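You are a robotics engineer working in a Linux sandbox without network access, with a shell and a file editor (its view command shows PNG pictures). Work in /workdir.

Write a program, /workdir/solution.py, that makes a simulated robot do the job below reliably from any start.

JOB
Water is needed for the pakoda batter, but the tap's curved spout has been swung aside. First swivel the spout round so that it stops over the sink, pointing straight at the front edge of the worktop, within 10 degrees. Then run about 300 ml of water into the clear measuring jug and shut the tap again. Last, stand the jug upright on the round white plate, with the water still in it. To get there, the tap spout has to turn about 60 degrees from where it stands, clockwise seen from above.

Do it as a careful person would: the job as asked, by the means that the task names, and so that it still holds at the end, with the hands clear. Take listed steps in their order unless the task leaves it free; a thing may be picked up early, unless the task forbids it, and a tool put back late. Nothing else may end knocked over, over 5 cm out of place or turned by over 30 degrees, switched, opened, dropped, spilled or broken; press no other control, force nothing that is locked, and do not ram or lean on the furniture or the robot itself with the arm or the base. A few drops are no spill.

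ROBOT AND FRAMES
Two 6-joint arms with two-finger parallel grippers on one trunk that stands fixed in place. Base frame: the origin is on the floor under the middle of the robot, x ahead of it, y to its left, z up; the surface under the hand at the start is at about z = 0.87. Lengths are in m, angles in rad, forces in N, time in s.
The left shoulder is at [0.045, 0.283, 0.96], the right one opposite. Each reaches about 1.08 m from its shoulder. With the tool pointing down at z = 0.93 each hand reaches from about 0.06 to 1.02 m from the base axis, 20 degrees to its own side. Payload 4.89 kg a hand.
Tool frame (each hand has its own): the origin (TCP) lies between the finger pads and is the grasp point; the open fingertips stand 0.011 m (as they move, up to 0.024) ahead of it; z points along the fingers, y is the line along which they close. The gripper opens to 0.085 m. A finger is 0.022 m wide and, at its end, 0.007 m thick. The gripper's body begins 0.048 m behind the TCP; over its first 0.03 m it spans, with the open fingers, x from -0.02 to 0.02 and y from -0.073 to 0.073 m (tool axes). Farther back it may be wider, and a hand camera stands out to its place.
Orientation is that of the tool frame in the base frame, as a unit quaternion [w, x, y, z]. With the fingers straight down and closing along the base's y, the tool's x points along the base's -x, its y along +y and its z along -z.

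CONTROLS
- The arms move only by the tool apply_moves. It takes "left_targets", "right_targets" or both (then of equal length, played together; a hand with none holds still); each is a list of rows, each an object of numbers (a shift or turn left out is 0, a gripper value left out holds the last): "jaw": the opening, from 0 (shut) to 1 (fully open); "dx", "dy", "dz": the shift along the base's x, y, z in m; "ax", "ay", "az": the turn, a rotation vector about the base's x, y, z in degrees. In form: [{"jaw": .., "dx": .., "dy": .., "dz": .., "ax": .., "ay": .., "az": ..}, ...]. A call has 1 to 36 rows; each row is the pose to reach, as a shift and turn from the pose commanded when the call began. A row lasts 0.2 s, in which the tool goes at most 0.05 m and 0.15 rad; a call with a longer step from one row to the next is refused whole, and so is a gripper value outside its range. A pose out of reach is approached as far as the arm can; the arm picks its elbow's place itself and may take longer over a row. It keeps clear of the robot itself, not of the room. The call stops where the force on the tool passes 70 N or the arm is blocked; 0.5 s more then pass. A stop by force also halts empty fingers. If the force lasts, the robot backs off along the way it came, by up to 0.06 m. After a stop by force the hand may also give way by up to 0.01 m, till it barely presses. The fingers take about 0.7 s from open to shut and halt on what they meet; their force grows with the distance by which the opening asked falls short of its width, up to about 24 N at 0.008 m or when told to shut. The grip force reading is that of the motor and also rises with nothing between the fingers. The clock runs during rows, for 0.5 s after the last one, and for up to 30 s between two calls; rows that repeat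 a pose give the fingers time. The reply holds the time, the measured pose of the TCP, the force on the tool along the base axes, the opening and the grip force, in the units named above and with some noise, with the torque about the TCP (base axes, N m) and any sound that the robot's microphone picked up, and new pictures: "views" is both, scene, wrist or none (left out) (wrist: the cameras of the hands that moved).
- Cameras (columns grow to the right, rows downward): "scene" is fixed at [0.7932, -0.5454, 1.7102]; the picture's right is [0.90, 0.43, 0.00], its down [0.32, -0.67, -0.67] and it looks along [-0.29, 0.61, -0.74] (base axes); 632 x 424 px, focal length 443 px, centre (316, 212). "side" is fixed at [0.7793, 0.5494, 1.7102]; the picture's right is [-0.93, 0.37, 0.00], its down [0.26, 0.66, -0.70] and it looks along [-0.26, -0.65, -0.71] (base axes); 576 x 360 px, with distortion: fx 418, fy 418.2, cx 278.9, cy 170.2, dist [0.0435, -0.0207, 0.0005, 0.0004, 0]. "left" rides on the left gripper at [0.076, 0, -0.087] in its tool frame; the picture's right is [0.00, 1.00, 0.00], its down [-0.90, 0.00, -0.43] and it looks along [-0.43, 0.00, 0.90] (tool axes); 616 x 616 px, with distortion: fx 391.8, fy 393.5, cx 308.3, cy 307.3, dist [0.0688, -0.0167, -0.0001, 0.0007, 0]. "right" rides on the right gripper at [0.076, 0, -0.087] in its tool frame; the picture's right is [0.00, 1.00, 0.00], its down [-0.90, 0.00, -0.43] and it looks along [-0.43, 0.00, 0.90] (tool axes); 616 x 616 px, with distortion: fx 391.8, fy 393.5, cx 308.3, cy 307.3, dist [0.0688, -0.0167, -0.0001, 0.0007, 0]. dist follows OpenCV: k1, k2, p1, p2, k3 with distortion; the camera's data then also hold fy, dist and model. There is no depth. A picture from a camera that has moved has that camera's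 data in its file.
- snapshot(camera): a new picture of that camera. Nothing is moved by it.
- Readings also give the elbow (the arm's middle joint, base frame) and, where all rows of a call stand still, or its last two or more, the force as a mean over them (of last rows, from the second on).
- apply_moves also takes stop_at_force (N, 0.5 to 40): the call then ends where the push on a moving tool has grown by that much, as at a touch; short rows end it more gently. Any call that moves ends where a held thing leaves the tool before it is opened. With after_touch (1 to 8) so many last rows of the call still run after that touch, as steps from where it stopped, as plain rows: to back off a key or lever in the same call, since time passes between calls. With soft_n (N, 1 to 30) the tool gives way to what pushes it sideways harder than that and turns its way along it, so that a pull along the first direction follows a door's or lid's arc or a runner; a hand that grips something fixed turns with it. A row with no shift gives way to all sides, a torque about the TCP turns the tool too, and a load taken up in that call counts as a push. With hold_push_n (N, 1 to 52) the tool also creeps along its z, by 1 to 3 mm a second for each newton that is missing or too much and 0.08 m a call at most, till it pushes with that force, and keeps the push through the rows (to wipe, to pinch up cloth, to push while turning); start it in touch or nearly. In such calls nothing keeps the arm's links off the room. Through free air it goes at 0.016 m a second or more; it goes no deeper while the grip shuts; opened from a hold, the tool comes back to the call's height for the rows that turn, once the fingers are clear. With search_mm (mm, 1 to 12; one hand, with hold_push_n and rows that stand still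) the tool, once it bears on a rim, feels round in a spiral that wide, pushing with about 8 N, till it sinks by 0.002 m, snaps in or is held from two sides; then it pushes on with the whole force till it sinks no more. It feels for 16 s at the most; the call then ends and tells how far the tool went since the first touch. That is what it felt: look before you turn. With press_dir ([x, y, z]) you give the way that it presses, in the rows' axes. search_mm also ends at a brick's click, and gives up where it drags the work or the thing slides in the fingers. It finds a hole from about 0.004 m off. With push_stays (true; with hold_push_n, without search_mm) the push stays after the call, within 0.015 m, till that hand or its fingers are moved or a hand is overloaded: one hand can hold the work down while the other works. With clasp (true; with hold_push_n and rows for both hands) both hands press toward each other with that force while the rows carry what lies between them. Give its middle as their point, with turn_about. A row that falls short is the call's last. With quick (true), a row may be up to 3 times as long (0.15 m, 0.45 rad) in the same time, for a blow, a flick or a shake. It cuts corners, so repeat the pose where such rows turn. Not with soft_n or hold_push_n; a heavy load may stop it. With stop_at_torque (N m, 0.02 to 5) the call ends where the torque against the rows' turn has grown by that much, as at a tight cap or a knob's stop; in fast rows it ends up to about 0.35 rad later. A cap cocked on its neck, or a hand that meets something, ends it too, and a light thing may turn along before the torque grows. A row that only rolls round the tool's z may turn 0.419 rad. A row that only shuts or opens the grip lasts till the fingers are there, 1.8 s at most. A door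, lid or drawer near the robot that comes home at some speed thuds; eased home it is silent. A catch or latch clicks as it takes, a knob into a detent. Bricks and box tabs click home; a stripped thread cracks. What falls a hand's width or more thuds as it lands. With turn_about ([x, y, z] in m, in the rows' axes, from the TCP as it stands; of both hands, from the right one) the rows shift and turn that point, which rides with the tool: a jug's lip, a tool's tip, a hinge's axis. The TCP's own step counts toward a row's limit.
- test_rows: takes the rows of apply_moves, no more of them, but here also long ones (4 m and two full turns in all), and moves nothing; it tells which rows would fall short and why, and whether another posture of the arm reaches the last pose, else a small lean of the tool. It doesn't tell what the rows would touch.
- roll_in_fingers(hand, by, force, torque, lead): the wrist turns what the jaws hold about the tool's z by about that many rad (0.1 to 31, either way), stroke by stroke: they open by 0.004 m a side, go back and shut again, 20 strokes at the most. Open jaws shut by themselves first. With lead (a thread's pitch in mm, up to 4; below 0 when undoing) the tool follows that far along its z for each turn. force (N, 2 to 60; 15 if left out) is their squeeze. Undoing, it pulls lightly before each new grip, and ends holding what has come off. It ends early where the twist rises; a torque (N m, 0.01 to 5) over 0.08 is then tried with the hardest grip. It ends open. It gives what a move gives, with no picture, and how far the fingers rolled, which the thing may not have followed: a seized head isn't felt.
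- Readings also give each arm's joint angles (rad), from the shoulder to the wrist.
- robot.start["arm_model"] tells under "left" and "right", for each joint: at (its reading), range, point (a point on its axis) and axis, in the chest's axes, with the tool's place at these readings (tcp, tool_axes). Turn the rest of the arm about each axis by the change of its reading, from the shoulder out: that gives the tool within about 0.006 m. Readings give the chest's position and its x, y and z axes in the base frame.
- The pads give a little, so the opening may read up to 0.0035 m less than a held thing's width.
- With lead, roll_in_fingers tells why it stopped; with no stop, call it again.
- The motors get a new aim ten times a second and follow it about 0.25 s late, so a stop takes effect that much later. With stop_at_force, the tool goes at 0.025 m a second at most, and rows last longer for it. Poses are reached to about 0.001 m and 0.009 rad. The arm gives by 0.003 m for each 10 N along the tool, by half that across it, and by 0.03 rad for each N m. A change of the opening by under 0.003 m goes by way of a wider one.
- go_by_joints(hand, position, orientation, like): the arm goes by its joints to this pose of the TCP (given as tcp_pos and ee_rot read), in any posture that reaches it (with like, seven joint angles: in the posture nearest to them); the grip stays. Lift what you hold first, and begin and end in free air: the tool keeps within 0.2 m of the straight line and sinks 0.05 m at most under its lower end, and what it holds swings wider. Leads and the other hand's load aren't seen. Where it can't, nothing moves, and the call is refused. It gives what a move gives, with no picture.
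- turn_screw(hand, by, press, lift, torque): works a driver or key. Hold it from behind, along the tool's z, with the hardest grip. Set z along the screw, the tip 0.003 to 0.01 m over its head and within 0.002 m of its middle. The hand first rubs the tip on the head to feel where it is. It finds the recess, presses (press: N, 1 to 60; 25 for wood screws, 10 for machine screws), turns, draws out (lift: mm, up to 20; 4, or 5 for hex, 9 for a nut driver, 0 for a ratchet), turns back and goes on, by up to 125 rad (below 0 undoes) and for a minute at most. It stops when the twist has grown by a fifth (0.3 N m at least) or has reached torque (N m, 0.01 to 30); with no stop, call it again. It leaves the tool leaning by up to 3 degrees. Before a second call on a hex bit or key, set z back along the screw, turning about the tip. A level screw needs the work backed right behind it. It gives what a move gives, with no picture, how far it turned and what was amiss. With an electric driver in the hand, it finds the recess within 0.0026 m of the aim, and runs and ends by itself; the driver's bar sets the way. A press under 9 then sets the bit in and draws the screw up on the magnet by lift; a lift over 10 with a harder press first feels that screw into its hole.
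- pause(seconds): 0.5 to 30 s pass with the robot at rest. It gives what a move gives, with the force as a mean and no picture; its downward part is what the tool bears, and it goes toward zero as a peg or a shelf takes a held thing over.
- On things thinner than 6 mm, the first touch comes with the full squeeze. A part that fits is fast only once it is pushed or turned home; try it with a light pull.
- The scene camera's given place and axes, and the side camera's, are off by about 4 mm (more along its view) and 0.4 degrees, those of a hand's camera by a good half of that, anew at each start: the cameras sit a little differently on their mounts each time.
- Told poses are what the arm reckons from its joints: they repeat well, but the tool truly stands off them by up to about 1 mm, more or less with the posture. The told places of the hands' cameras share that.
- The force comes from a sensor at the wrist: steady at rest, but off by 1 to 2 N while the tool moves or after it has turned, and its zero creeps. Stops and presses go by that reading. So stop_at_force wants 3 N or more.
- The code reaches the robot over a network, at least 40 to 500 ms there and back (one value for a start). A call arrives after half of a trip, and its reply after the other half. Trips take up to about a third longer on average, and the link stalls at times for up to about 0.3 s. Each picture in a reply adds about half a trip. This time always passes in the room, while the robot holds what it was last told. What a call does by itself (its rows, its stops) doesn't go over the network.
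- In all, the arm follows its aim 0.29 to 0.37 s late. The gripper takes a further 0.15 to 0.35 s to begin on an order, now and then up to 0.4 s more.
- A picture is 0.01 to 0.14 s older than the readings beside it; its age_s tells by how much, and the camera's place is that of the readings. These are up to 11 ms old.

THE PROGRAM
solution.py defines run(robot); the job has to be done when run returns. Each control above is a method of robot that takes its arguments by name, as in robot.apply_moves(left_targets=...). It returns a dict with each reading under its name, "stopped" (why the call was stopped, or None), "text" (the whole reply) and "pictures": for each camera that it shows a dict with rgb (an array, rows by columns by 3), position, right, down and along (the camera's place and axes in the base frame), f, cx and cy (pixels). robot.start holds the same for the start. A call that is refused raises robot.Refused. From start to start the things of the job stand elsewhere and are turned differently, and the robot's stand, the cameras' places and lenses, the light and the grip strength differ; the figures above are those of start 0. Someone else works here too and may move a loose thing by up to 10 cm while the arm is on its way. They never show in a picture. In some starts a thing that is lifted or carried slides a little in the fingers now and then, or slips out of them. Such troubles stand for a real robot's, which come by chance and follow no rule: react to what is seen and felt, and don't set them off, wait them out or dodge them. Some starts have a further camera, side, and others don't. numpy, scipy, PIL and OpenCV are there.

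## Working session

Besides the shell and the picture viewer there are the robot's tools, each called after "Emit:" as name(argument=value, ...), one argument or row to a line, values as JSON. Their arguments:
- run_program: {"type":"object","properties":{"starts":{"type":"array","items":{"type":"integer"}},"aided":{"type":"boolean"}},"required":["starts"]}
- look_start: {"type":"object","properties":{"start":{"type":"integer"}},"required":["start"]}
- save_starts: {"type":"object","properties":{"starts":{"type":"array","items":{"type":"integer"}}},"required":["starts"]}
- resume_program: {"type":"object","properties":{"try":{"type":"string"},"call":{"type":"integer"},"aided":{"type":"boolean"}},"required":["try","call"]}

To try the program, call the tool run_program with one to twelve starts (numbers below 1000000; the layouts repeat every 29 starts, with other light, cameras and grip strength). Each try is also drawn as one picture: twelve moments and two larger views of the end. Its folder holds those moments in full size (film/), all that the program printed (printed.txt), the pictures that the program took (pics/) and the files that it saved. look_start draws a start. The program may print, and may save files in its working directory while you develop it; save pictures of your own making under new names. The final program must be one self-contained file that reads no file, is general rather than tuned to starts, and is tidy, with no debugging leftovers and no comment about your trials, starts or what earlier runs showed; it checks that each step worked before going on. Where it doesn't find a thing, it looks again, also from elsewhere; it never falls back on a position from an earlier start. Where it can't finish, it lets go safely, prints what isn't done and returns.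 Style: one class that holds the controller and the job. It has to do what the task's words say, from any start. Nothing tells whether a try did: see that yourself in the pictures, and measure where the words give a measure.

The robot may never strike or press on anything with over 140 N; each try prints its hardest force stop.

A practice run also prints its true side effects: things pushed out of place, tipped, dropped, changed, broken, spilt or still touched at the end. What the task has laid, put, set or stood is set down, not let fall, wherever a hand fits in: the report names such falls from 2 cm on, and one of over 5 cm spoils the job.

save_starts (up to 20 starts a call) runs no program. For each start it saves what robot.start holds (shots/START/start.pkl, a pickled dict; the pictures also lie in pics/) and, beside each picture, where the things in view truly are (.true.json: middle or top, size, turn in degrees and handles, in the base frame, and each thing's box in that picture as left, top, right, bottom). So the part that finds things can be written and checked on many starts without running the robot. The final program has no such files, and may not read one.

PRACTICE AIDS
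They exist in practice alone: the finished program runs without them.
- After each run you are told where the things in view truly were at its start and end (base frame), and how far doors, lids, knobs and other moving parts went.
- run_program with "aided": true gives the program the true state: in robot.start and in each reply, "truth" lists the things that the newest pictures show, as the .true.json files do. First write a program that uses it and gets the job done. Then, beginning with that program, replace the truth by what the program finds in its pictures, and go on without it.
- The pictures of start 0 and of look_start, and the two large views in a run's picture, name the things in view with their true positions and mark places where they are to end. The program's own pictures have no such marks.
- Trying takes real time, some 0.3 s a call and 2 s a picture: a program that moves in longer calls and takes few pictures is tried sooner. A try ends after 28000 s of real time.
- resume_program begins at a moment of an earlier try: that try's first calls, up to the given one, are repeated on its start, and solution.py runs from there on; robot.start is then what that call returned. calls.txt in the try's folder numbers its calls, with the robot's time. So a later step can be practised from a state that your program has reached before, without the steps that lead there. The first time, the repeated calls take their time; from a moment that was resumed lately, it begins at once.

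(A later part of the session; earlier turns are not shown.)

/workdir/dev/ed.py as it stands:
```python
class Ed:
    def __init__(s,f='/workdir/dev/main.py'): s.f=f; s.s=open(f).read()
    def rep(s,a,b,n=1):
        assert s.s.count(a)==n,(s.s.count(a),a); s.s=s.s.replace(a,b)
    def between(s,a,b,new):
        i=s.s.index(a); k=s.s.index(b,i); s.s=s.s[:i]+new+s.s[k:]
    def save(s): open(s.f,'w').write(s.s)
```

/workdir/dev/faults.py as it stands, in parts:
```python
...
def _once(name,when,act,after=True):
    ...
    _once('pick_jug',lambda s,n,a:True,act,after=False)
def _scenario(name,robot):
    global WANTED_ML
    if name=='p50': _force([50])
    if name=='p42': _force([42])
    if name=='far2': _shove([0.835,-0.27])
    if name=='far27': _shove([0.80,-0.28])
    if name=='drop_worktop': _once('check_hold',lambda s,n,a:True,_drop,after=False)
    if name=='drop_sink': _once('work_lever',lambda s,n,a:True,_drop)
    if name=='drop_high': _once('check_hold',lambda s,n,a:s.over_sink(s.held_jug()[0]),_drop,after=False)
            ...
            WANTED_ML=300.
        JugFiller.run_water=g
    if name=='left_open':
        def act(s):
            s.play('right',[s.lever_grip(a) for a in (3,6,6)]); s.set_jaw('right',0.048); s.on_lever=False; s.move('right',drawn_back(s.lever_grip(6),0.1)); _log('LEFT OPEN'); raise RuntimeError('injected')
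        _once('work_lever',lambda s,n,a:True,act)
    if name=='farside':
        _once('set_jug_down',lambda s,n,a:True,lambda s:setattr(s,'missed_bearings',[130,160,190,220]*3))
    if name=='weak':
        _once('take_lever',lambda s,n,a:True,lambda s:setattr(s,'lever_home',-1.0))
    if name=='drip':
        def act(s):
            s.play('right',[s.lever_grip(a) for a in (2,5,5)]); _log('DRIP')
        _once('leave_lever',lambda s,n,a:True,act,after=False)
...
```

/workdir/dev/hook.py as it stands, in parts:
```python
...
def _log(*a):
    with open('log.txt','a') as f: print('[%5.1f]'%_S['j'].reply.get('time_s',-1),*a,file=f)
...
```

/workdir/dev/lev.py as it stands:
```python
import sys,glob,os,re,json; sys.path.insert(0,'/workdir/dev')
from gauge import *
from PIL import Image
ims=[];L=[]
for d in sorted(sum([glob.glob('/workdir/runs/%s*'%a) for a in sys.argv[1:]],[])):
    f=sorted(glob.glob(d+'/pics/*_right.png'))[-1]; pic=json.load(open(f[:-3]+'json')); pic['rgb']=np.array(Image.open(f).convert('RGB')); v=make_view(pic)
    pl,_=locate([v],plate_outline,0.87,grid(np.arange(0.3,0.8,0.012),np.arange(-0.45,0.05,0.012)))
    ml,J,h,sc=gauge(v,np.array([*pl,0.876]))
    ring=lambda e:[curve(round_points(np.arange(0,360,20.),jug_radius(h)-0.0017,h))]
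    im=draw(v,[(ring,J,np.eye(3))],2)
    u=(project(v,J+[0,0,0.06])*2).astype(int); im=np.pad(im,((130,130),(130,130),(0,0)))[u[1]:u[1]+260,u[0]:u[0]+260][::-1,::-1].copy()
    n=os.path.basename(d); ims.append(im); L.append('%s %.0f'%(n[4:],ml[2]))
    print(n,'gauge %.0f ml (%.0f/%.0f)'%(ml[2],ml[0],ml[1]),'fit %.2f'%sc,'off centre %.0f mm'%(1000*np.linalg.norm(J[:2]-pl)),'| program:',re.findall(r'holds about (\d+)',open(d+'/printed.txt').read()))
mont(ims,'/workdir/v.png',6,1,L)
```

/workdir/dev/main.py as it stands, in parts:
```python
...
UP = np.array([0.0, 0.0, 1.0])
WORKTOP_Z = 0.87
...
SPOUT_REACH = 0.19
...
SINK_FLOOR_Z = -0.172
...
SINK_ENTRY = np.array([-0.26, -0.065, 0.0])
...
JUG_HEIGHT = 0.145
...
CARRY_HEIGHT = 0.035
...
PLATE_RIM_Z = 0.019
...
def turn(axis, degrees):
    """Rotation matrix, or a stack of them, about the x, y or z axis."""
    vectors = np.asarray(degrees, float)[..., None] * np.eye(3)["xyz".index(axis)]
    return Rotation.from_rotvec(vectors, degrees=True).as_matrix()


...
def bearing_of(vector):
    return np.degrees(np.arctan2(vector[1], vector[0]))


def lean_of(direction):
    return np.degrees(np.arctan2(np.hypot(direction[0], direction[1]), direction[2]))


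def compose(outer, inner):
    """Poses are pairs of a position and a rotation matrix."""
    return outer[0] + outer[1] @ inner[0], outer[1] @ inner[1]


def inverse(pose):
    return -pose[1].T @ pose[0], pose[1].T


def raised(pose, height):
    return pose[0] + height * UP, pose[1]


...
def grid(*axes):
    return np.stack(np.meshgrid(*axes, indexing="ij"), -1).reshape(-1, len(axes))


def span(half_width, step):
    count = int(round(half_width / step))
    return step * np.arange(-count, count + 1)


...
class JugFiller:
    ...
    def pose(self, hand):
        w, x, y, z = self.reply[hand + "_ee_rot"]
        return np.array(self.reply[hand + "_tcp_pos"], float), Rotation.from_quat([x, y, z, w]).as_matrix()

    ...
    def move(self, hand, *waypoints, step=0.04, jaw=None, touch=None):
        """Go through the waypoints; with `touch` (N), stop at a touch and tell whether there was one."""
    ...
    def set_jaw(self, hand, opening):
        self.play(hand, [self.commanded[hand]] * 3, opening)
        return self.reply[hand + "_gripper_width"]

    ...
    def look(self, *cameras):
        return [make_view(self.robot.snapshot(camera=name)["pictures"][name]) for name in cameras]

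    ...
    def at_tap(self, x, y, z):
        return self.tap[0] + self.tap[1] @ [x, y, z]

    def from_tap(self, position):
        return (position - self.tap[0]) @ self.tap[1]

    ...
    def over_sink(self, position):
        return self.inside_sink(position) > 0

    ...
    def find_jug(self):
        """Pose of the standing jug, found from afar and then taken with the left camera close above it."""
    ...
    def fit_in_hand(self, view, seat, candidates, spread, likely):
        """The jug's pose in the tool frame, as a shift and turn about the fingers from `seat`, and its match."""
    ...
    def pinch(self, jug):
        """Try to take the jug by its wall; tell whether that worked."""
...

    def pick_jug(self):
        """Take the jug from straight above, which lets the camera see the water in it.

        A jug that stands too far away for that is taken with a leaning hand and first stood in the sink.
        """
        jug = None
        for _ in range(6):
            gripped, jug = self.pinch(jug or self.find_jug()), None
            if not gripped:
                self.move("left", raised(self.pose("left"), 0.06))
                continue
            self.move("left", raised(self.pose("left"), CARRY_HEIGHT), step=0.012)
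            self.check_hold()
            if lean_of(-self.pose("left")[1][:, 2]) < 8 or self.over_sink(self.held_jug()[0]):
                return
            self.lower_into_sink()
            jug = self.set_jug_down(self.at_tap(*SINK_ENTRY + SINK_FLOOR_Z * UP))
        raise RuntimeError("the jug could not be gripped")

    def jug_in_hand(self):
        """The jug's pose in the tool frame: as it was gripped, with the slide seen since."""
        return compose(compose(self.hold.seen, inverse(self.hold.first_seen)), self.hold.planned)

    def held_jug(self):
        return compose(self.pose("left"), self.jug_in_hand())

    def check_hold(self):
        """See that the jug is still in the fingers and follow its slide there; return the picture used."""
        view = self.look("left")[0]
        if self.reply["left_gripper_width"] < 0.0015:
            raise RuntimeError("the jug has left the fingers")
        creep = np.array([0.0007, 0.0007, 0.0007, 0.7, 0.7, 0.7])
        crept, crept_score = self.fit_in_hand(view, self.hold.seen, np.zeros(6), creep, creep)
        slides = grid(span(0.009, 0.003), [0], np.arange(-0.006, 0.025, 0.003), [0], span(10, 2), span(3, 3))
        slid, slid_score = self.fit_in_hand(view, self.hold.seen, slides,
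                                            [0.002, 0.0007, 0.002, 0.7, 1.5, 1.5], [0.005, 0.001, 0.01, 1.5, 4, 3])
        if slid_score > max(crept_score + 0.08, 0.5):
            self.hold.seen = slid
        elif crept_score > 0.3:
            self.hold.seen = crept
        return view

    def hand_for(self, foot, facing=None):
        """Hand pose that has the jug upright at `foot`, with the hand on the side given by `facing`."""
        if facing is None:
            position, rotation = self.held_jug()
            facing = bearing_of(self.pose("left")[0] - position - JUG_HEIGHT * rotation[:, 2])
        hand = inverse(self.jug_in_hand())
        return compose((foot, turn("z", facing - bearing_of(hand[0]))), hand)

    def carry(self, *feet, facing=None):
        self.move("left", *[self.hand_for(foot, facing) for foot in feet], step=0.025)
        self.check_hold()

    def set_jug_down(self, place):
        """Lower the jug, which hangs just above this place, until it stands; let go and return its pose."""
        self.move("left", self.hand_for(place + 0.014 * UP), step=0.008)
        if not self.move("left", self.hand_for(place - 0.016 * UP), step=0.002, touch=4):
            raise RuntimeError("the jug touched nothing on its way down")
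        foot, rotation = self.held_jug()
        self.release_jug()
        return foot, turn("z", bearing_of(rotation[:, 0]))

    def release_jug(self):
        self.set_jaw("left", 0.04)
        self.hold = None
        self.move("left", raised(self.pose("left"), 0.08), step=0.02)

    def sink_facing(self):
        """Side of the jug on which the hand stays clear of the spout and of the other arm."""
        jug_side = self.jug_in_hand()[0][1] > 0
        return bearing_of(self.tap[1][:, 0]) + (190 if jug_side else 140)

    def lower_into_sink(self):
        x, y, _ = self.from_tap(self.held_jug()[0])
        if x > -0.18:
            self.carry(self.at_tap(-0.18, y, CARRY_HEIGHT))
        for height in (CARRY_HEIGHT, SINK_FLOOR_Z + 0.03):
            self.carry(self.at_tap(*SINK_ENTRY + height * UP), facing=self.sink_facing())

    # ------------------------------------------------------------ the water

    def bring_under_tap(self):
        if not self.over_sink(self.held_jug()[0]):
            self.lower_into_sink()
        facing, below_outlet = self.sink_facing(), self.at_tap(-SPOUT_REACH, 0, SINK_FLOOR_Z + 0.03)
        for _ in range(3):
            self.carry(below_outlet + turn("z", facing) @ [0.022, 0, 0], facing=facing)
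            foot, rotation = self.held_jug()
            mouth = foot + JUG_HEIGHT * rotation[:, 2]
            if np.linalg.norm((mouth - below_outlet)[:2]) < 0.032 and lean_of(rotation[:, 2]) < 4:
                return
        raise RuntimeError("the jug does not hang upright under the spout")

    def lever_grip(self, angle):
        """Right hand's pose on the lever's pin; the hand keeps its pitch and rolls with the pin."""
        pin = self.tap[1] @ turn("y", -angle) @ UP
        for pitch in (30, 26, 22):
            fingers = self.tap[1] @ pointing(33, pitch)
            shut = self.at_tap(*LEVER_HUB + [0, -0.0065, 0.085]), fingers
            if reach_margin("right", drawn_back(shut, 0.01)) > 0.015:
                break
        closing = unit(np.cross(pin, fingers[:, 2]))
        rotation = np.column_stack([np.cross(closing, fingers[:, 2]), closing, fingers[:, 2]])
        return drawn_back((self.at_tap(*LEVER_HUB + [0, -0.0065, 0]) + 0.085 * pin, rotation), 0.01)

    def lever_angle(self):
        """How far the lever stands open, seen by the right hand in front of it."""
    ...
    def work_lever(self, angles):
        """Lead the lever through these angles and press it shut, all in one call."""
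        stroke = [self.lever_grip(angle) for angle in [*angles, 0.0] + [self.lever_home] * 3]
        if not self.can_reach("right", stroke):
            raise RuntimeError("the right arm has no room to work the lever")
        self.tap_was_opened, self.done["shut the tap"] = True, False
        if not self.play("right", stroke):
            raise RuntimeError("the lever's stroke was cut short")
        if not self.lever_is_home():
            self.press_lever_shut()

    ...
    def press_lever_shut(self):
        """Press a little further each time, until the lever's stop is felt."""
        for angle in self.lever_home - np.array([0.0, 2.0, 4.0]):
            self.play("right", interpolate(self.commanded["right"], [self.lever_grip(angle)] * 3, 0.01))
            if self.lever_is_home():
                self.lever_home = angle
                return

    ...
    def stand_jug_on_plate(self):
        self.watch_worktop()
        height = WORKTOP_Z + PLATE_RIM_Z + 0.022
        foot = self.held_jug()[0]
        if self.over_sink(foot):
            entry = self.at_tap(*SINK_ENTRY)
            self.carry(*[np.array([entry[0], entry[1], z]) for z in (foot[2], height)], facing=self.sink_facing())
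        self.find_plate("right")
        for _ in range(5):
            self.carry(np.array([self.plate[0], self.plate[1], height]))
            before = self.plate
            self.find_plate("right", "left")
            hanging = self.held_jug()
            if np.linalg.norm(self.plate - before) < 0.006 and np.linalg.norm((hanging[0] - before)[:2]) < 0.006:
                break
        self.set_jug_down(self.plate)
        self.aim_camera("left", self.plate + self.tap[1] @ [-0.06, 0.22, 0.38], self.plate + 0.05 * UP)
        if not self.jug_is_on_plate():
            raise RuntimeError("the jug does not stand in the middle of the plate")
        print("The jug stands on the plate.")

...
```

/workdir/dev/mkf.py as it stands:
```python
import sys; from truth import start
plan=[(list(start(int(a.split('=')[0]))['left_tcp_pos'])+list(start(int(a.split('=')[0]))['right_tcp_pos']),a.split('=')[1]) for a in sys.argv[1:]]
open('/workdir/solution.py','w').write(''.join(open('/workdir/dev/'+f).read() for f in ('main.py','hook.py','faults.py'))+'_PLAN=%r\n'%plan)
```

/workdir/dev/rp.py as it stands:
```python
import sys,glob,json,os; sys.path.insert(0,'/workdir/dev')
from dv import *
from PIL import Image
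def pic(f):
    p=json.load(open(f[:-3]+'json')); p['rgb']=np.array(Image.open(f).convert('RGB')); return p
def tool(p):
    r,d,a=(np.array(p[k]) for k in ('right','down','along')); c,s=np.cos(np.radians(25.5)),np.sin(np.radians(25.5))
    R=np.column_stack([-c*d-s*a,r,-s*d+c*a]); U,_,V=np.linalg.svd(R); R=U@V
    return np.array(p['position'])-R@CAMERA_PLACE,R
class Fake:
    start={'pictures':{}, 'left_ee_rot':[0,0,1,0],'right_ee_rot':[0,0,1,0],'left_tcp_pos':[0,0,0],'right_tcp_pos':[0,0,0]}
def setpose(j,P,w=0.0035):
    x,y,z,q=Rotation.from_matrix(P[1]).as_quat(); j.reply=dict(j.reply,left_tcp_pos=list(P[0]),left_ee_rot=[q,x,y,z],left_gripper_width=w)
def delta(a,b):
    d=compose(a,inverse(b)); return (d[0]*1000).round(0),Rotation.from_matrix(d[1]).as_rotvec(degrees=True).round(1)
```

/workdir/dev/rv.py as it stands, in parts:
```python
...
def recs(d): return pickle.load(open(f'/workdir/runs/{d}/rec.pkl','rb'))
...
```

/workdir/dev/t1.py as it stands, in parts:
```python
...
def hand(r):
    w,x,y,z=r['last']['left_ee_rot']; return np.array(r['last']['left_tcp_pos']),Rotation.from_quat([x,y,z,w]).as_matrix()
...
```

```bash
cd /workdir/dev; python3 - <<'E'
from ed import Ed
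e=Ed()
e.between("    def pick_jug(self):","    def jug_in_hand(self):",'''    def pick_jug(self, jug=None):
        """Take the jug from straight above, which lets the camera see the water in it.

        A jug that stands too far away for that is taken with a leaning hand and first stood in the sink.
        """
        for _ in range(7):
            gripped, jug = self.pinch(jug or self.find_jug()), None
            if not gripped:
                self.move("left", raised(self.pose("left"), 0.06))
                continue
            foot = self.held_jug()[0]
            self.move("left", raised(self.pose("left"), CARRY_HEIGHT), step=0.012)
            self.check_hold()
            if self.grip_is_poor():
                jug = self.set_jug_down(foot)
            elif lean_of(-self.pose("left")[1][:, 2]) > 8 and not self.over_sink(foot):
                jug = self.stand_jug_in_sink()
            else:
                return
        raise RuntimeError("the jug could not be gripped")

''')
e.between("    def check_hold(self):","    def hand_for(",'''    def check_hold(self):
        """See that the jug is still in the fingers and follow its slide there; return the picture used.

        It may have crept, slid, or slid to the fingertips, where its weight swings its foot under the hand.
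        """
        view = self.look("left")[0]
        if self.reply["left_gripper_width"] < 0.0015:
            raise RuntimeError("the jug has left the fingers")
        creep = np.array([0.0007, 0.0007, 0.0007, 0.7, 0.7, 0.7])
        crept, crept_score = self.fit_in_hand(view, self.hold.seen, np.zeros(6), creep, creep)
        slides = grid(span(0.009, 0.003), [0], np.arange(-0.006, 0.025, 0.003), [0], span(10, 2), span(3, 3))
        slid = self.fit_in_hand(view, self.hold.seen, slides,
                                [0.002, 0.0007, 0.002, 0.7, 1.5, 1.5], [0.005, 0.001, 0.01, 1.5, 4, 3])
        tilts = np.sign(self.hold.planned[0][1]) * np.arange(4, 17, 2)
        swings = grid(span(0.008, 0.004), [0], np.arange(0.018, 0.045, 0.003), tilts, span(6, 3), [0])
        swung = self.fit_in_hand(view, self.hold.first_seen, swings,
                                 [0.002, 0.001, 0.002, 1, 1.5, 1.5], [0.005, 0.002, 0.04, 12, 4, 3])
        moved, moved_score = max(slid, swung, key=lambda fitted: fitted[1])
        if moved_score > max(crept_score + 0.08, 0.5):
            self.hold.seen = moved
        elif crept_score > 0.3:
            self.hold.seen = crept
        return view

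    def grip_is_poor(self):
        """Whether the jug has slid far toward the fingertips or turned far in the fingers."""
        shift, spin = compose(self.hold.seen, inverse(self.hold.first_seen))
        poor = shift[2] > 0.013 or Rotation.from_matrix(spin).magnitude() > np.radians(10)
        if poor:
            print(f"The jug has slid {1000 * shift[2]:.0f} mm in the fingers and is gripped anew.")
        return poor

''')
e.between("    def carry(self, *feet","    def release_jug(",'''    def carry(self, *feet, facing=None):
        """Carry the upright jug through these places, first making good any height that it has lost."""
        x, y, z = self.held_jug()[0]
        lifted = self.hand_for(np.array([x, y, max(z, feet[0][2])]))
        self.move("left", lifted, *[self.hand_for(foot, facing) for foot in feet], step=0.025)
        self.check_hold()

    def set_jug_down(self, place):
        """Lower the jug, which hangs just above this place, until it stands; let go and return its pose."""
        self.move("left", self.hand_for(place + 0.014 * UP), step=0.008)
        if not self.move("left", self.hand_for(place - 0.024 * UP), step=0.002, touch=4):
            raise RuntimeError("the jug touched nothing on its way down")
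        foot, rotation = self.held_jug()
        self.release_jug()
        return np.append(foot[:2], place[2]), turn("z", bearing_of(rotation[:, 0]))

''')
e.between("    def lower_into_sink(self):","    def lever_grip(",'''    def lower_into_sink(self):
        foot = self.held_jug()[0]
        if not self.over_sink(foot):
            x, y, _ = self.from_tap(foot)
            if x > -0.18:
                self.carry(self.at_tap(-0.18, y, CARRY_HEIGHT))
            self.carry(self.at_tap(*SINK_ENTRY + CARRY_HEIGHT * UP), facing=self.sink_facing())
        self.carry(self.at_tap(*SINK_ENTRY + (SINK_FLOOR_Z + 0.03) * UP), facing=self.sink_facing())

    def stand_jug_in_sink(self):
        self.lower_into_sink()
        return self.set_jug_down(self.at_tap(*SINK_ENTRY + SINK_FLOOR_Z * UP))

    def renew_poor_grip(self):
        if self.grip_is_poor():
            self.pick_jug(self.stand_jug_in_sink())

    # ------------------------------------------------------------ the water

    def bring_under_tap(self):
        if not self.over_sink(self.held_jug()[0]):
            self.lower_into_sink()
        below_outlet = self.at_tap(-SPOUT_REACH, 0, SINK_FLOOR_Z + 0.03)
        for _ in range(4):
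            self.renew_poor_grip()
            facing = self.sink_facing()
            self.carry(below_outlet + turn("z", facing) @ [0.022, 0, 0], facing=facing)
            foot, rotation = self.held_jug()
            mouth = foot + JUG_HEIGHT * rotation[:, 2]
            if np.linalg.norm((mouth - below_outlet)[:2]) < 0.032 and lean_of(rotation[:, 2]) < 4 and foot[2] > below_outlet[2] - 0.013:
                return
        raise RuntimeError("the jug does not hang upright under the spout")

''')
e.rep('''            mouth = foot + JUG_HEIGHT * rotation[:, 2]
            if np.linalg.norm((mouth - below_outlet)[:2]) < 0.032 and lean_of(rotation[:, 2]) < 4 and foot[2] > below_outlet[2] - 0.013:
''','''            x, y, z = foot + JUG_HEIGHT * (rotation[:, 2] - UP) - below_outlet
            if np.hypot(x, y) < 0.032 and z > -0.013 and lean_of(rotation[:, 2]) < 4:
''')
e.rep('''            x, y, z = foot + JUG_HEIGHT * (rotation[:, 2] - UP) - below_outlet
            if np.hypot(x, y) < 0.032 and z > -0.013 and lean_of(rotation[:, 2]) < 4:
''','''            aside = np.linalg.norm((foot + JUG_HEIGHT * rotation[:, 2] - below_outlet)[:2])
            if aside < 0.032 and foot[2] > below_outlet[2] - 0.013 and lean_of(rotation[:, 2]) < 4:
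''')
e.rep('''        height = WORKTOP_Z + PLATE_RIM_Z + 0.022
        foot = self.held_jug()[0]
''','''        self.renew_poor_grip()
        height = WORKTOP_Z + PLATE_RIM_Z + 0.028
        foot = self.held_jug()[0]
''')
e.rep("[*angles, 0.0] + [self.lever_home] * 3]","[0.0, *angles, 0.0] + [self.lever_home] * 3]")
e.rep("for angle in self.lever_home - np.array([0.0, 2.0, 4.0]):","for angle in np.arange(self.lever_home, -10.0, -2.0):")
e.save()
s=open('faults.py').read()
s=s.replace("def _scenario(","""def _slide(d):
    def act(j):
        P=j.pose('left'); foot=j.held_jug()[0]; floor=WORKTOP_Z+(SINK_FLOOR_Z if j.over_sink(foot) else 0)
        j.move('left',raised(P,floor-0.02-foot[2]),step=0.003,touch=4)
        j.set_jaw('left',0.025); j.move('left',raised(j.pose('left'),d)); j.set_jaw('left',0)
        if P[0][2]>j.pose('left')[0][2]: j.move('left',P)
        _log('SLID',d)
    return act
def _scenario(""")
s=s.replace("    if name=='weak':","""    if name=='slide_first':
        _once('check_hold',lambda s,n,a:True,_slide(0.029),after=False)
        _once('take_lever',lambda s,n,a:True,lambda s:setattr(s,'lever_home',-9.0))
    if name=='slide_fill': _once('work_lever',lambda s,n,a:True,_slide(0.025))
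    if name=='slide_low': _once('lower_into_sink',lambda s,n,a:True,_slide(0.022))
    if name=='slide_lift': _once('carry',lambda s,n,a:s.water>200 and a[-1][2]>WORKTOP_Z,_slide(0.036),after=False)
    if name=='weak':""")
open('faults.py','w').write(s)
E
python3 mkf.py 11=slide_first 3=slide_fill 9=slide_lift 10=slide_low; cd ..; python3 -c "import solution"; awk 'length>120' dev/main.py; grep -n "while " solution.py
```

```text
412:        self.hold = None        # how the jug sits in the left hand, while it does
```

Emit:
run_program(
  starts=[11,3,9,10],
  aided=true,
)

```text
start 11: the program ran to its end; ended at 175 s after 116 calls; force stops 0; side effects: none; picture: runs/022_start11/film.png
truly, at the start (base frame, m): tap spout middle [0.871, 0.138, 1.142], turned to 60.0 degrees (shut 0.0, open 60.0); measuring jug middle [0.743, -0.154, 0.942], turned -75.0 degrees; side plate top [0.529, -0.16, 0.876], turned -5.0 degrees; side plate middle [0.529, -0.16, 0.88], turned -5.0 degrees
truly, at the end (base frame, m): tap spout middle [0.832, 0.207, 1.142], turned to -1.0 degrees (shut 0.0, open 60.0); measuring jug middle [0.538, -0.17, 0.949], turned -46.0 degrees; side plate top [0.529, -0.16, 0.876], turned -5.0 degrees; used bowl middle [0.56, 0.68, 0.904], turned -90.0 degrees
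truly, parts that move: tap spout turns from 0 (shut) to 60 (open) degrees: 60 at the start, -1 to 60 on the way, -1 at the end; tap lever turns from 0 (shut) to 40 (open) degrees: 0 at the start, 0 to 0.4 on the way, -0 at the end; kitchen scale tare button slides from 0 (shut) to 2 (open) mm: -0 at the start, -0 to -0 on the way, -0 at the end
scenario slide_first
The spout stands -1.5 degrees from straight.
The jug has slid 28 mm in the fingers and is gripped anew.
The jug holds about 288 ml and the tap is shut.
The jug stands on the plate.
The spout stands -1.5 degrees from straight.
The job is done.

start 3: the program ran to its end; ended at 221 s after 146 calls; force stops 0; side effects: none; picture: runs/022_start3/film.png
truly, at the start (base frame, m): tap spout middle [0.821, 0.138, 1.142], turned to 60.0 degrees (shut 0.0, open 60.0); measuring jug middle [0.691, -0.183, 0.942], turned 153.0 degrees; side plate top [0.423, -0.151, 0.876], turned 87.0 degrees; side plate middle [0.423, -0.151, 0.88], turned 87.0 degrees; lid middle [0.84, -0.15, 1.109], turned -90.0 degrees; bottle of washing-up liquid middle [0.84, -0.15, 0.994], turned -90.0 degrees
truly, at the end (base frame, m): tap spout middle [0.782, 0.205, 1.142], turned to 0.0 degrees (shut 0.0, open 60.0); measuring jug middle [0.415, -0.163, 0.949], turned -121.0 degrees; side plate middle [0.423, -0.151, 0.88], turned 87.0 degrees; used bowl middle [0.51, 0.68, 0.904], turned -90.0 degrees
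truly, parts that move: tap spout turns from 0 (shut) to 60 (open) degrees: 60 at the start, 0 to 60 on the way, 0 at the end; tap lever turns from 0 (shut) to 40 (open) degrees: 0 at the start, 0 to 2 on the way, -0 at the end; kitchen scale tare button slides from 0 (shut) to 2 (open) mm: -0 at the start, -0 to -0 on the way, -0 at the end
scenario slide_fill
The spout stands 0.0 degrees from straight.
The jug holds about 351 ml and the tap is shut.
The jug has slid 24 mm in the fingers and is gripped anew.
The jug stands on the plate.
The spout stands 0.0 degrees from straight.
Not done: run 300 ml into the jug.

start 9: the program ran to its end; ended at 190 s after 103 calls; force stops 0; side effects: none; picture: runs/022_start9/film.png
truly, at the start (base frame, m): tap spout middle [0.821, 0.138, 1.142], turned to 60.0 degrees (shut 0.0, open 60.0); measuring jug middle [0.688, -0.158, 0.942], turned 96.0 degrees; side plate top [0.45, -0.16, 0.876], turned -90.0 degrees; side plate middle [0.45, -0.16, 0.88], turned -90.0 degrees
truly, at the end (base frame, m): tap spout middle [0.782, 0.205, 1.142], turned to 0.3 degrees (shut 0.0, open 60.0); measuring jug middle [0.439, -0.149, 0.949], turned 119.0 degrees; side plate middle [0.45, -0.16, 0.88], turned -90.0 degrees; used bowl middle [0.51, 0.68, 0.904], turned -90.0 degrees
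truly, parts that move: tap spout turns from 0 (shut) to 60 (open) degrees: 60 at the start, 0.3 to 60 on the way, 0.3 at the end; tap lever turns from 0 (shut) to 40 (open) degrees: 0 at the start, 0 to 0.1 on the way, -0 at the end; kitchen scale tare button slides from 0 (shut) to 2 (open) mm: -0 at the start, -0 to -0 on the way, -0 at the end
scenario slide_lift
The spout stands 0.0 degrees from straight.
The jug holds about 310 ml and the tap is shut.
The jug stands on the plate.
The spout stands 0.0 degrees from straight.
The job is done.

start 10: the program ran to its end; ended at 182 s after 114 calls; force stops 0; side effects: none; picture: runs/022_start10/film.png
truly, at the start (base frame, m): tap spout middle [0.871, 0.088, 1.142], turned to 60.0 degrees (shut 0.0, open 60.0); measuring jug middle [0.729, -0.221, 0.942], turned 91.0 degrees; side plate top [0.478, -0.219, 0.876], turned 8.0 degrees; side plate middle [0.478, -0.219, 0.88], turned 8.0 degrees
truly, at the end (base frame, m): tap spout middle [0.832, 0.155, 1.142], turned to 0.2 degrees (shut 0.0, open 60.0); measuring jug middle [0.473, -0.203, 0.949], turned 90.0 degrees; side plate middle [0.478, -0.219, 0.88], turned 8.0 degrees; used bowl middle [0.56, 0.63, 0.904], turned -90.0 degrees
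truly, parts that move: tap spout turns from 0 (shut) to 60 (open) degrees: 60 at the start, 0.2 to 60 on the way, 0.2 at the end; tap lever turns from 0 (shut) to 40 (open) degrees: 0 at the start, 0 to 0.1 on the way, -0 at the end; kitchen scale tare button slides from 0 (shut) to 2 (open) mm: -0 at the start, -0 to -0 on the way, -0 at the end
scenario slide_low
The spout stands 0.0 degrees from straight.
The jug holds about 315 ml and the tap is shut.
The jug stands on the plate.
The spout stands 0.0 degrees from straight.
The job is done.
```

```bash
cd /workdir; cp dev/main.py solution.py; for s in 11 3 9 10; do echo == $s; grep -h "plan_pinch\|water_in\|lever_angles\|lever_is\|set_jug\|SLID" runs/022_start$s/log.txt | cut -c1-110; done; sed -n '/SLID/,$p' runs/022_start9/log.txt | cut -c1-110; cd dev; timeout 300 python3 lev.py 022_
```

```text
== 11
[ 40.6] plan_pinch bearing 160 pitch 86 heading -110
[ 62.5] SLID 0.029
[ 70.9] set_jug_down [ 0.7408 -0.1405  0.8698] [ 0.7418 -0.1397  0.8698]
[ 70.9] plan_pinch bearing 160 pitch 86 heading -110
[100.7] water_in None
[108.6] lever_angles 514 28
[116.0] lever_is_home True [-34.6, -11.2, 0.1] -9.0
[118.1] water_in 193
[118.1] lever_angles 269 16
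[124.0] lever_is_home True [-34.4, -9.9, -1.0] -9.0
[126.0] water_in 288
[133.3] water_in 276
[139.0] water_in 276
[163.9] set_jug_down [ 0.5292 -0.1597  0.876 ] [ 0.5296 -0.1593  0.876 ]
== 3
[ 42.6] plan_pinch bearing 90 pitch 79 heading 1
[ 52.2] plan_pinch bearing 95 pitch 79 heading 6
[ 83.4] set_jug_down [0.6017 0.1406 0.698 ] [0.6025 0.1411 0.698 ]
[ 83.4] plan_pinch bearing 125 pitch 86 heading 35
[104.6] water_in None
[112.8] lever_angles 514 28
[120.2] lever_is_home True [-19.7, 0.3, 0.6] -5.0
[129.6] SLID 0.025
[131.7] water_in 160
[131.7] lever_angles 427 24
[139.3] lever_is_home False [-3.7, 2.4, 3.4] -5.0
[140.6] lever_is_home False [-3.2, 2.8, 3.6] -5.0
[142.0] lever_is_home False [-5.1, 3.0, 3.1] -5.0
[143.3] lever_is_home False [-11.8, 0.0, 4.7] -5.0
[145.4] water_in 351
[152.8] water_in 351
[158.5] water_in 351
[176.1] set_jug_down [0.6017 0.1406 0.698 ] [0.6027 0.1405 0.698 ]
[176.1] plan_pinch bearing 125 pitch 86 heading 35
[206.5] set_jug_down [ 0.4235 -0.1524  0.876 ] [ 0.4238 -0.1524  0.876 ]
== 9
[ 48.9] plan_pinch bearing 165 pitch 86 heading -105
[ 88.7] water_in None
[ 97.2] lever_angles 514 28
[105.1] lever_is_home True [-17.6, -1.3, -0.5] -5.0
[107.4] water_in 150
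[107.4] lever_angles 486 27
[116.3] lever_is_home True [-17.3, 1.0, -1.2] -5.0
[118.7] water_in 310
[126.7] water_in 308
[133.7] water_in 308
[149.5] SLID 0.036
[173.5] set_jug_down [ 0.4467 -0.162   0.876 ] [ 0.4471 -0.1617  0.876 ]
== 10
[ 42.6] plan_pinch bearing 190 pitch 70 heading -81
[ 73.9] SLID 0.022
[ 80.3] set_jug_down [0.6465 0.0878 0.698 ] [0.6468 0.0859 0.698 ]
[ 80.3] plan_pinch bearing 205 pitch 86 heading -65
[101.7] water_in None
[109.7] lever_angles 514 28
[117.2] lever_is_home True [-20.4, -2.4, 1.0] -5.0
[119.3] water_in 154
[119.3] lever_angles 461 25
[127.3] lever_is_home True [-20.6, -2.9, -0.5] -5.0
[129.4] water_in 315
[136.5] water_in 302
[142.6] water_in 302
[169.1] set_jug_down [ 0.4751 -0.2187  0.876 ] [ 0.4751 -0.2186  0.876 ]
[149.5] SLID 0.036
[153.3] fit_in_hand [-1.  0. -0.] [2. 1. 1.] 0.23 w 0.0053
[153.3] fit_in_hand [ 4. -1. 37.] [2. 2. 4.] 0.65 w 0.0053
[153.3] fit_in_hand [ 1. -1. 36.] [2. 2. 0.] 0.69 w 0.0053
[153.3] locate plate_outline 0.87 [ 0.4456 -0.1622] [0.84 0.67 0.98]
[160.8] fit_in_hand [-0.  0. -1.] [ 0. -0. -0.] 0.48 w 0.0053
[160.8] fit_in_hand [-0.  0. -1.] [ 0. -0. -1.] 0.48 w 0.0053
[160.8] fit_in_hand [ 1. -1. 35.] [ 2.  2. -0.] 0.48 w 0.0053
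[160.8] locate plate_outline 0.87 [ 0.4467 -0.162 ] [0.77 0.51 0.62 0.78]
[169.1] play left stopped in row 10 (left hand): the force on the tool changed by as much as was asked; the co
[173.5] set_jug_down [ 0.4467 -0.162   0.876 ] [ 0.4471 -0.1617  0.876 ]
[177.0] locate plate_outline 0.87 [ 0.4463 -0.1623] [0.76 0.74 0.68 0.8 ]
[177.0] locate jug_body_outline 0.876 [ 0.4439 -0.1633] [0.56 0.56 0.73]
[186.0] best_turn spout_outline 0.0 0.56
[189.7] cpu 21.042969911 pictures 50
022_start10 gauge 319 ml (323/315) fit 0.74 off centre 4 mm | program: ['315']
022_start11 gauge 283 ml (284/282) fit 0.62 off centre 1 mm | program: ['288']
022_start3 gauge 357 ml (363/351) fit 0.67 off centre 1 mm | program: ['351']
022_start9 gauge 314 ml (304/323) fit 0.57 off centre 4 mm | program: ['310']
```

```bash
cd /workdir/dev; grep -h "lever\|SLID" ../runs/022_start3/log.txt | cut -c1-120; python3 - <<'E'
from rp import *
for run in ('022_start3','022_start11','022_start10'):
    print(run)
    for r in recs(run):
        L=r['last']
        if 'read_jug' in r['stack'] or r['tag']=='lever_angle': print('  ',r['tag'],L['time_s'],L['right_tcp_pos'],L['right_ft_force'],L['right_ft_torque'],L['right_gripper_width'],L['right_finger_force'],L['right_joint angles'])
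E
```

```text
[102.4] best_turn lever_outline -1.0 0.97
[112.8] take_lever [-1.57, 1.91, 0.22] 0.0122
[112.8] lever_angles 514 28
[120.2] lever_is_home True [-19.7, 0.3, 0.6] -5.0
[120.2] work_lever [-18.89, 0.45, 0.37] 0.011
[129.6] SLID 0.025
[131.7] lever_angles 427 24
[139.3] lever_is_home False [-3.7, 2.4, 3.4] -5.0
[140.6] lever_is_home False [-3.2, 2.8, 3.6] -5.0
[142.0] lever_is_home False [-5.1, 3.0, 3.1] -5.0
[143.3] lever_is_home False [-11.8, 0.0, 4.7] -5.0
[143.3] work_lever [-11.67, 0.33, 4.34] 0.011
[152.8] best_turn lever_outline 0.0 1.01
022_start3
   lever_angle 102.4 [0.7812, 0.0884, 1.0623] [0.2, -0.3, -0.1] [0.03, 0.01, 0.03] 0.0479 0.0 [0.426, 0.682, 0.0, 1.403, 3.124, 1.443, -0.073]
   check_hold 104.6 [0.7814, 0.0882, 1.0623] [0.4, -0.5, -0.3] [0.07, 0.0, 0.07] 0.0479 0.1 [0.426, 0.682, 0.0, 1.403, 3.124, 1.443, -0.073]
   check_hold 131.7 [0.8544, 0.1379, 1.0117] [-0.7, 1.0, 3.2] [0.05, -0.02, -0.12] 0.011 26.3 [0.442, 0.937, 0.0, 1.061, 3.03, 1.44, -0.017]
   check_hold 145.4 [0.8562, 0.1387, 1.0121] [-12.2, 0.3, 4.6] [-0.66, -0.18, -0.09] 0.011 26.1 [0.442, 0.941, 0.0, 1.049, 3.016, 1.443, 0.003]
   check_hold 152.8 [0.775, 0.0903, 1.0617] [0.1, 0.5, 0.3] [-0.05, 0.03, -0.04] 0.0479 0.0 [0.428, 0.67, 0.0, 1.415, 3.114, 1.429, -0.079]
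   lever_angle 152.8 [0.775, 0.0903, 1.0617] [0.1, 0.5, 0.3] [-0.05, 0.03, -0.04] 0.0479 0.0 [0.428, 0.67, 0.0, 1.415, 3.114, 1.429, -0.079]
   check_hold 158.5 [0.775, 0.0903, 1.0617] [0.1, 0.5, 0.0] [-0.04, 0.0, -0.02] 0.0479 0.0 [0.428, 0.67, 0.0, 1.415, 3.114, 1.429, -0.079]
022_start11
   lever_angle 98.5 [0.8309, 0.0915, 1.0618] [0.2, 0.4, 0.0] [-0.02, 0.05, -0.02] 0.0483 0.1 [0.4, 0.775, 0.0, 1.232, 3.046, 1.415, -0.089]
   check_hold 100.7 [0.8311, 0.0912, 1.0619] [0.5, 0.5, -0.3] [-0.01, 0.04, 0.0] 0.0483 0.1 [0.4, 0.775, 0.0, 1.234, 3.046, 1.415, -0.089]
   check_hold 118.1 [0.9062, 0.1379, 1.0125] [-34.7, -11.4, 0.0] [-0.66, -0.08, 0.02] 0.0112 39.0 [0.417, 1.056, 0.0, 0.824, 2.904, 1.435, -0.007]
   check_hold 126.0 [0.9067, 0.1382, 1.0126] [-34.2, -9.9, -1.0] [-0.55, 0.01, 0.03] 0.0112 38.9 [0.417, 1.058, 0.0, 0.82, 2.901, 1.435, -0.01]
   check_hold 133.3 [0.8314, 0.0906, 1.0621] [-0.1, -0.1, 0.1] [-0.01, 0.01, -0.01] 0.049 0.1 [0.4, 0.775, 0.0, 1.232, 3.046, 1.421, -0.089]
   lever_angle 133.3 [0.8314, 0.0906, 1.0621] [-0.1, -0.1, 0.1] [-0.01, 0.01, -0.01] 0.049 0.1 [0.4, 0.775, 0.0, 1.232, 3.046, 1.421, -0.089]
   check_hold 139.0 [0.8314, 0.0906, 1.0621] [0.4, 0.4, 0.2] [-0.04, 0.06, -0.03] 0.049 0.0 [0.4, 0.775, 0.0, 1.232, 3.046, 1.421, -0.089]
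022_start10
   lever_angle 99.3 [0.8266, 0.0358, 1.0623] [0.3, 0.2, 0.4] [-0.01, 0.07, -0.02] 0.0484 0.0 [0.326, 0.7, 0.0, 1.368, 3.096, 1.353, -0.124]
   check_hold 101.7 [0.8267, 0.0355, 1.0623] [0.1, 0.1, 0.6] [-0.03, 0.08, -0.03] 0.0484 0.1 [0.326, 0.7, 0.0, 1.368, 3.096, 1.353, -0.124]
   check_hold 119.3 [0.8995, 0.0838, 1.0125] [-20.5, -2.7, 0.6] [0.03, 0.35, 0.17] 0.0116 30.7 [0.354, 0.958, 0.0, 1.018, 2.998, 1.374, -0.059]
   check_hold 129.4 [0.9003, 0.0841, 1.0119] [-20.6, -2.8, -0.4] [0.06, 0.41, 0.18] 0.0113 30.5 [0.353, 0.96, 0.0, 1.014, 2.997, 1.368, -0.063]
   check_hold 136.5 [0.8272, 0.0361, 1.0616] [-0.1, -0.2, 0.3] [-0.01, 0.02, 0.0] 0.0481 0.0 [0.328, 0.702, 0.0, 1.367, 3.101, 1.363, -0.127]
   lever_angle 136.5 [0.8272, 0.0361, 1.0616] [-0.1, -0.2, 0.3] [-0.01, 0.02, 0.0] 0.0481 0.0 [0.328, 0.702, 0.0, 1.367, 3.101, 1.363, -0.127]
   check_hold 142.6 [0.8272, 0.0361, 1.0616] [0.3, -0.3, 0.2] [-0.02, 0.04, 0.04] 0.0481 0.1 [0.328, 0.702, 0.0, 1.367, 3.101, 1.363, -0.127]
```

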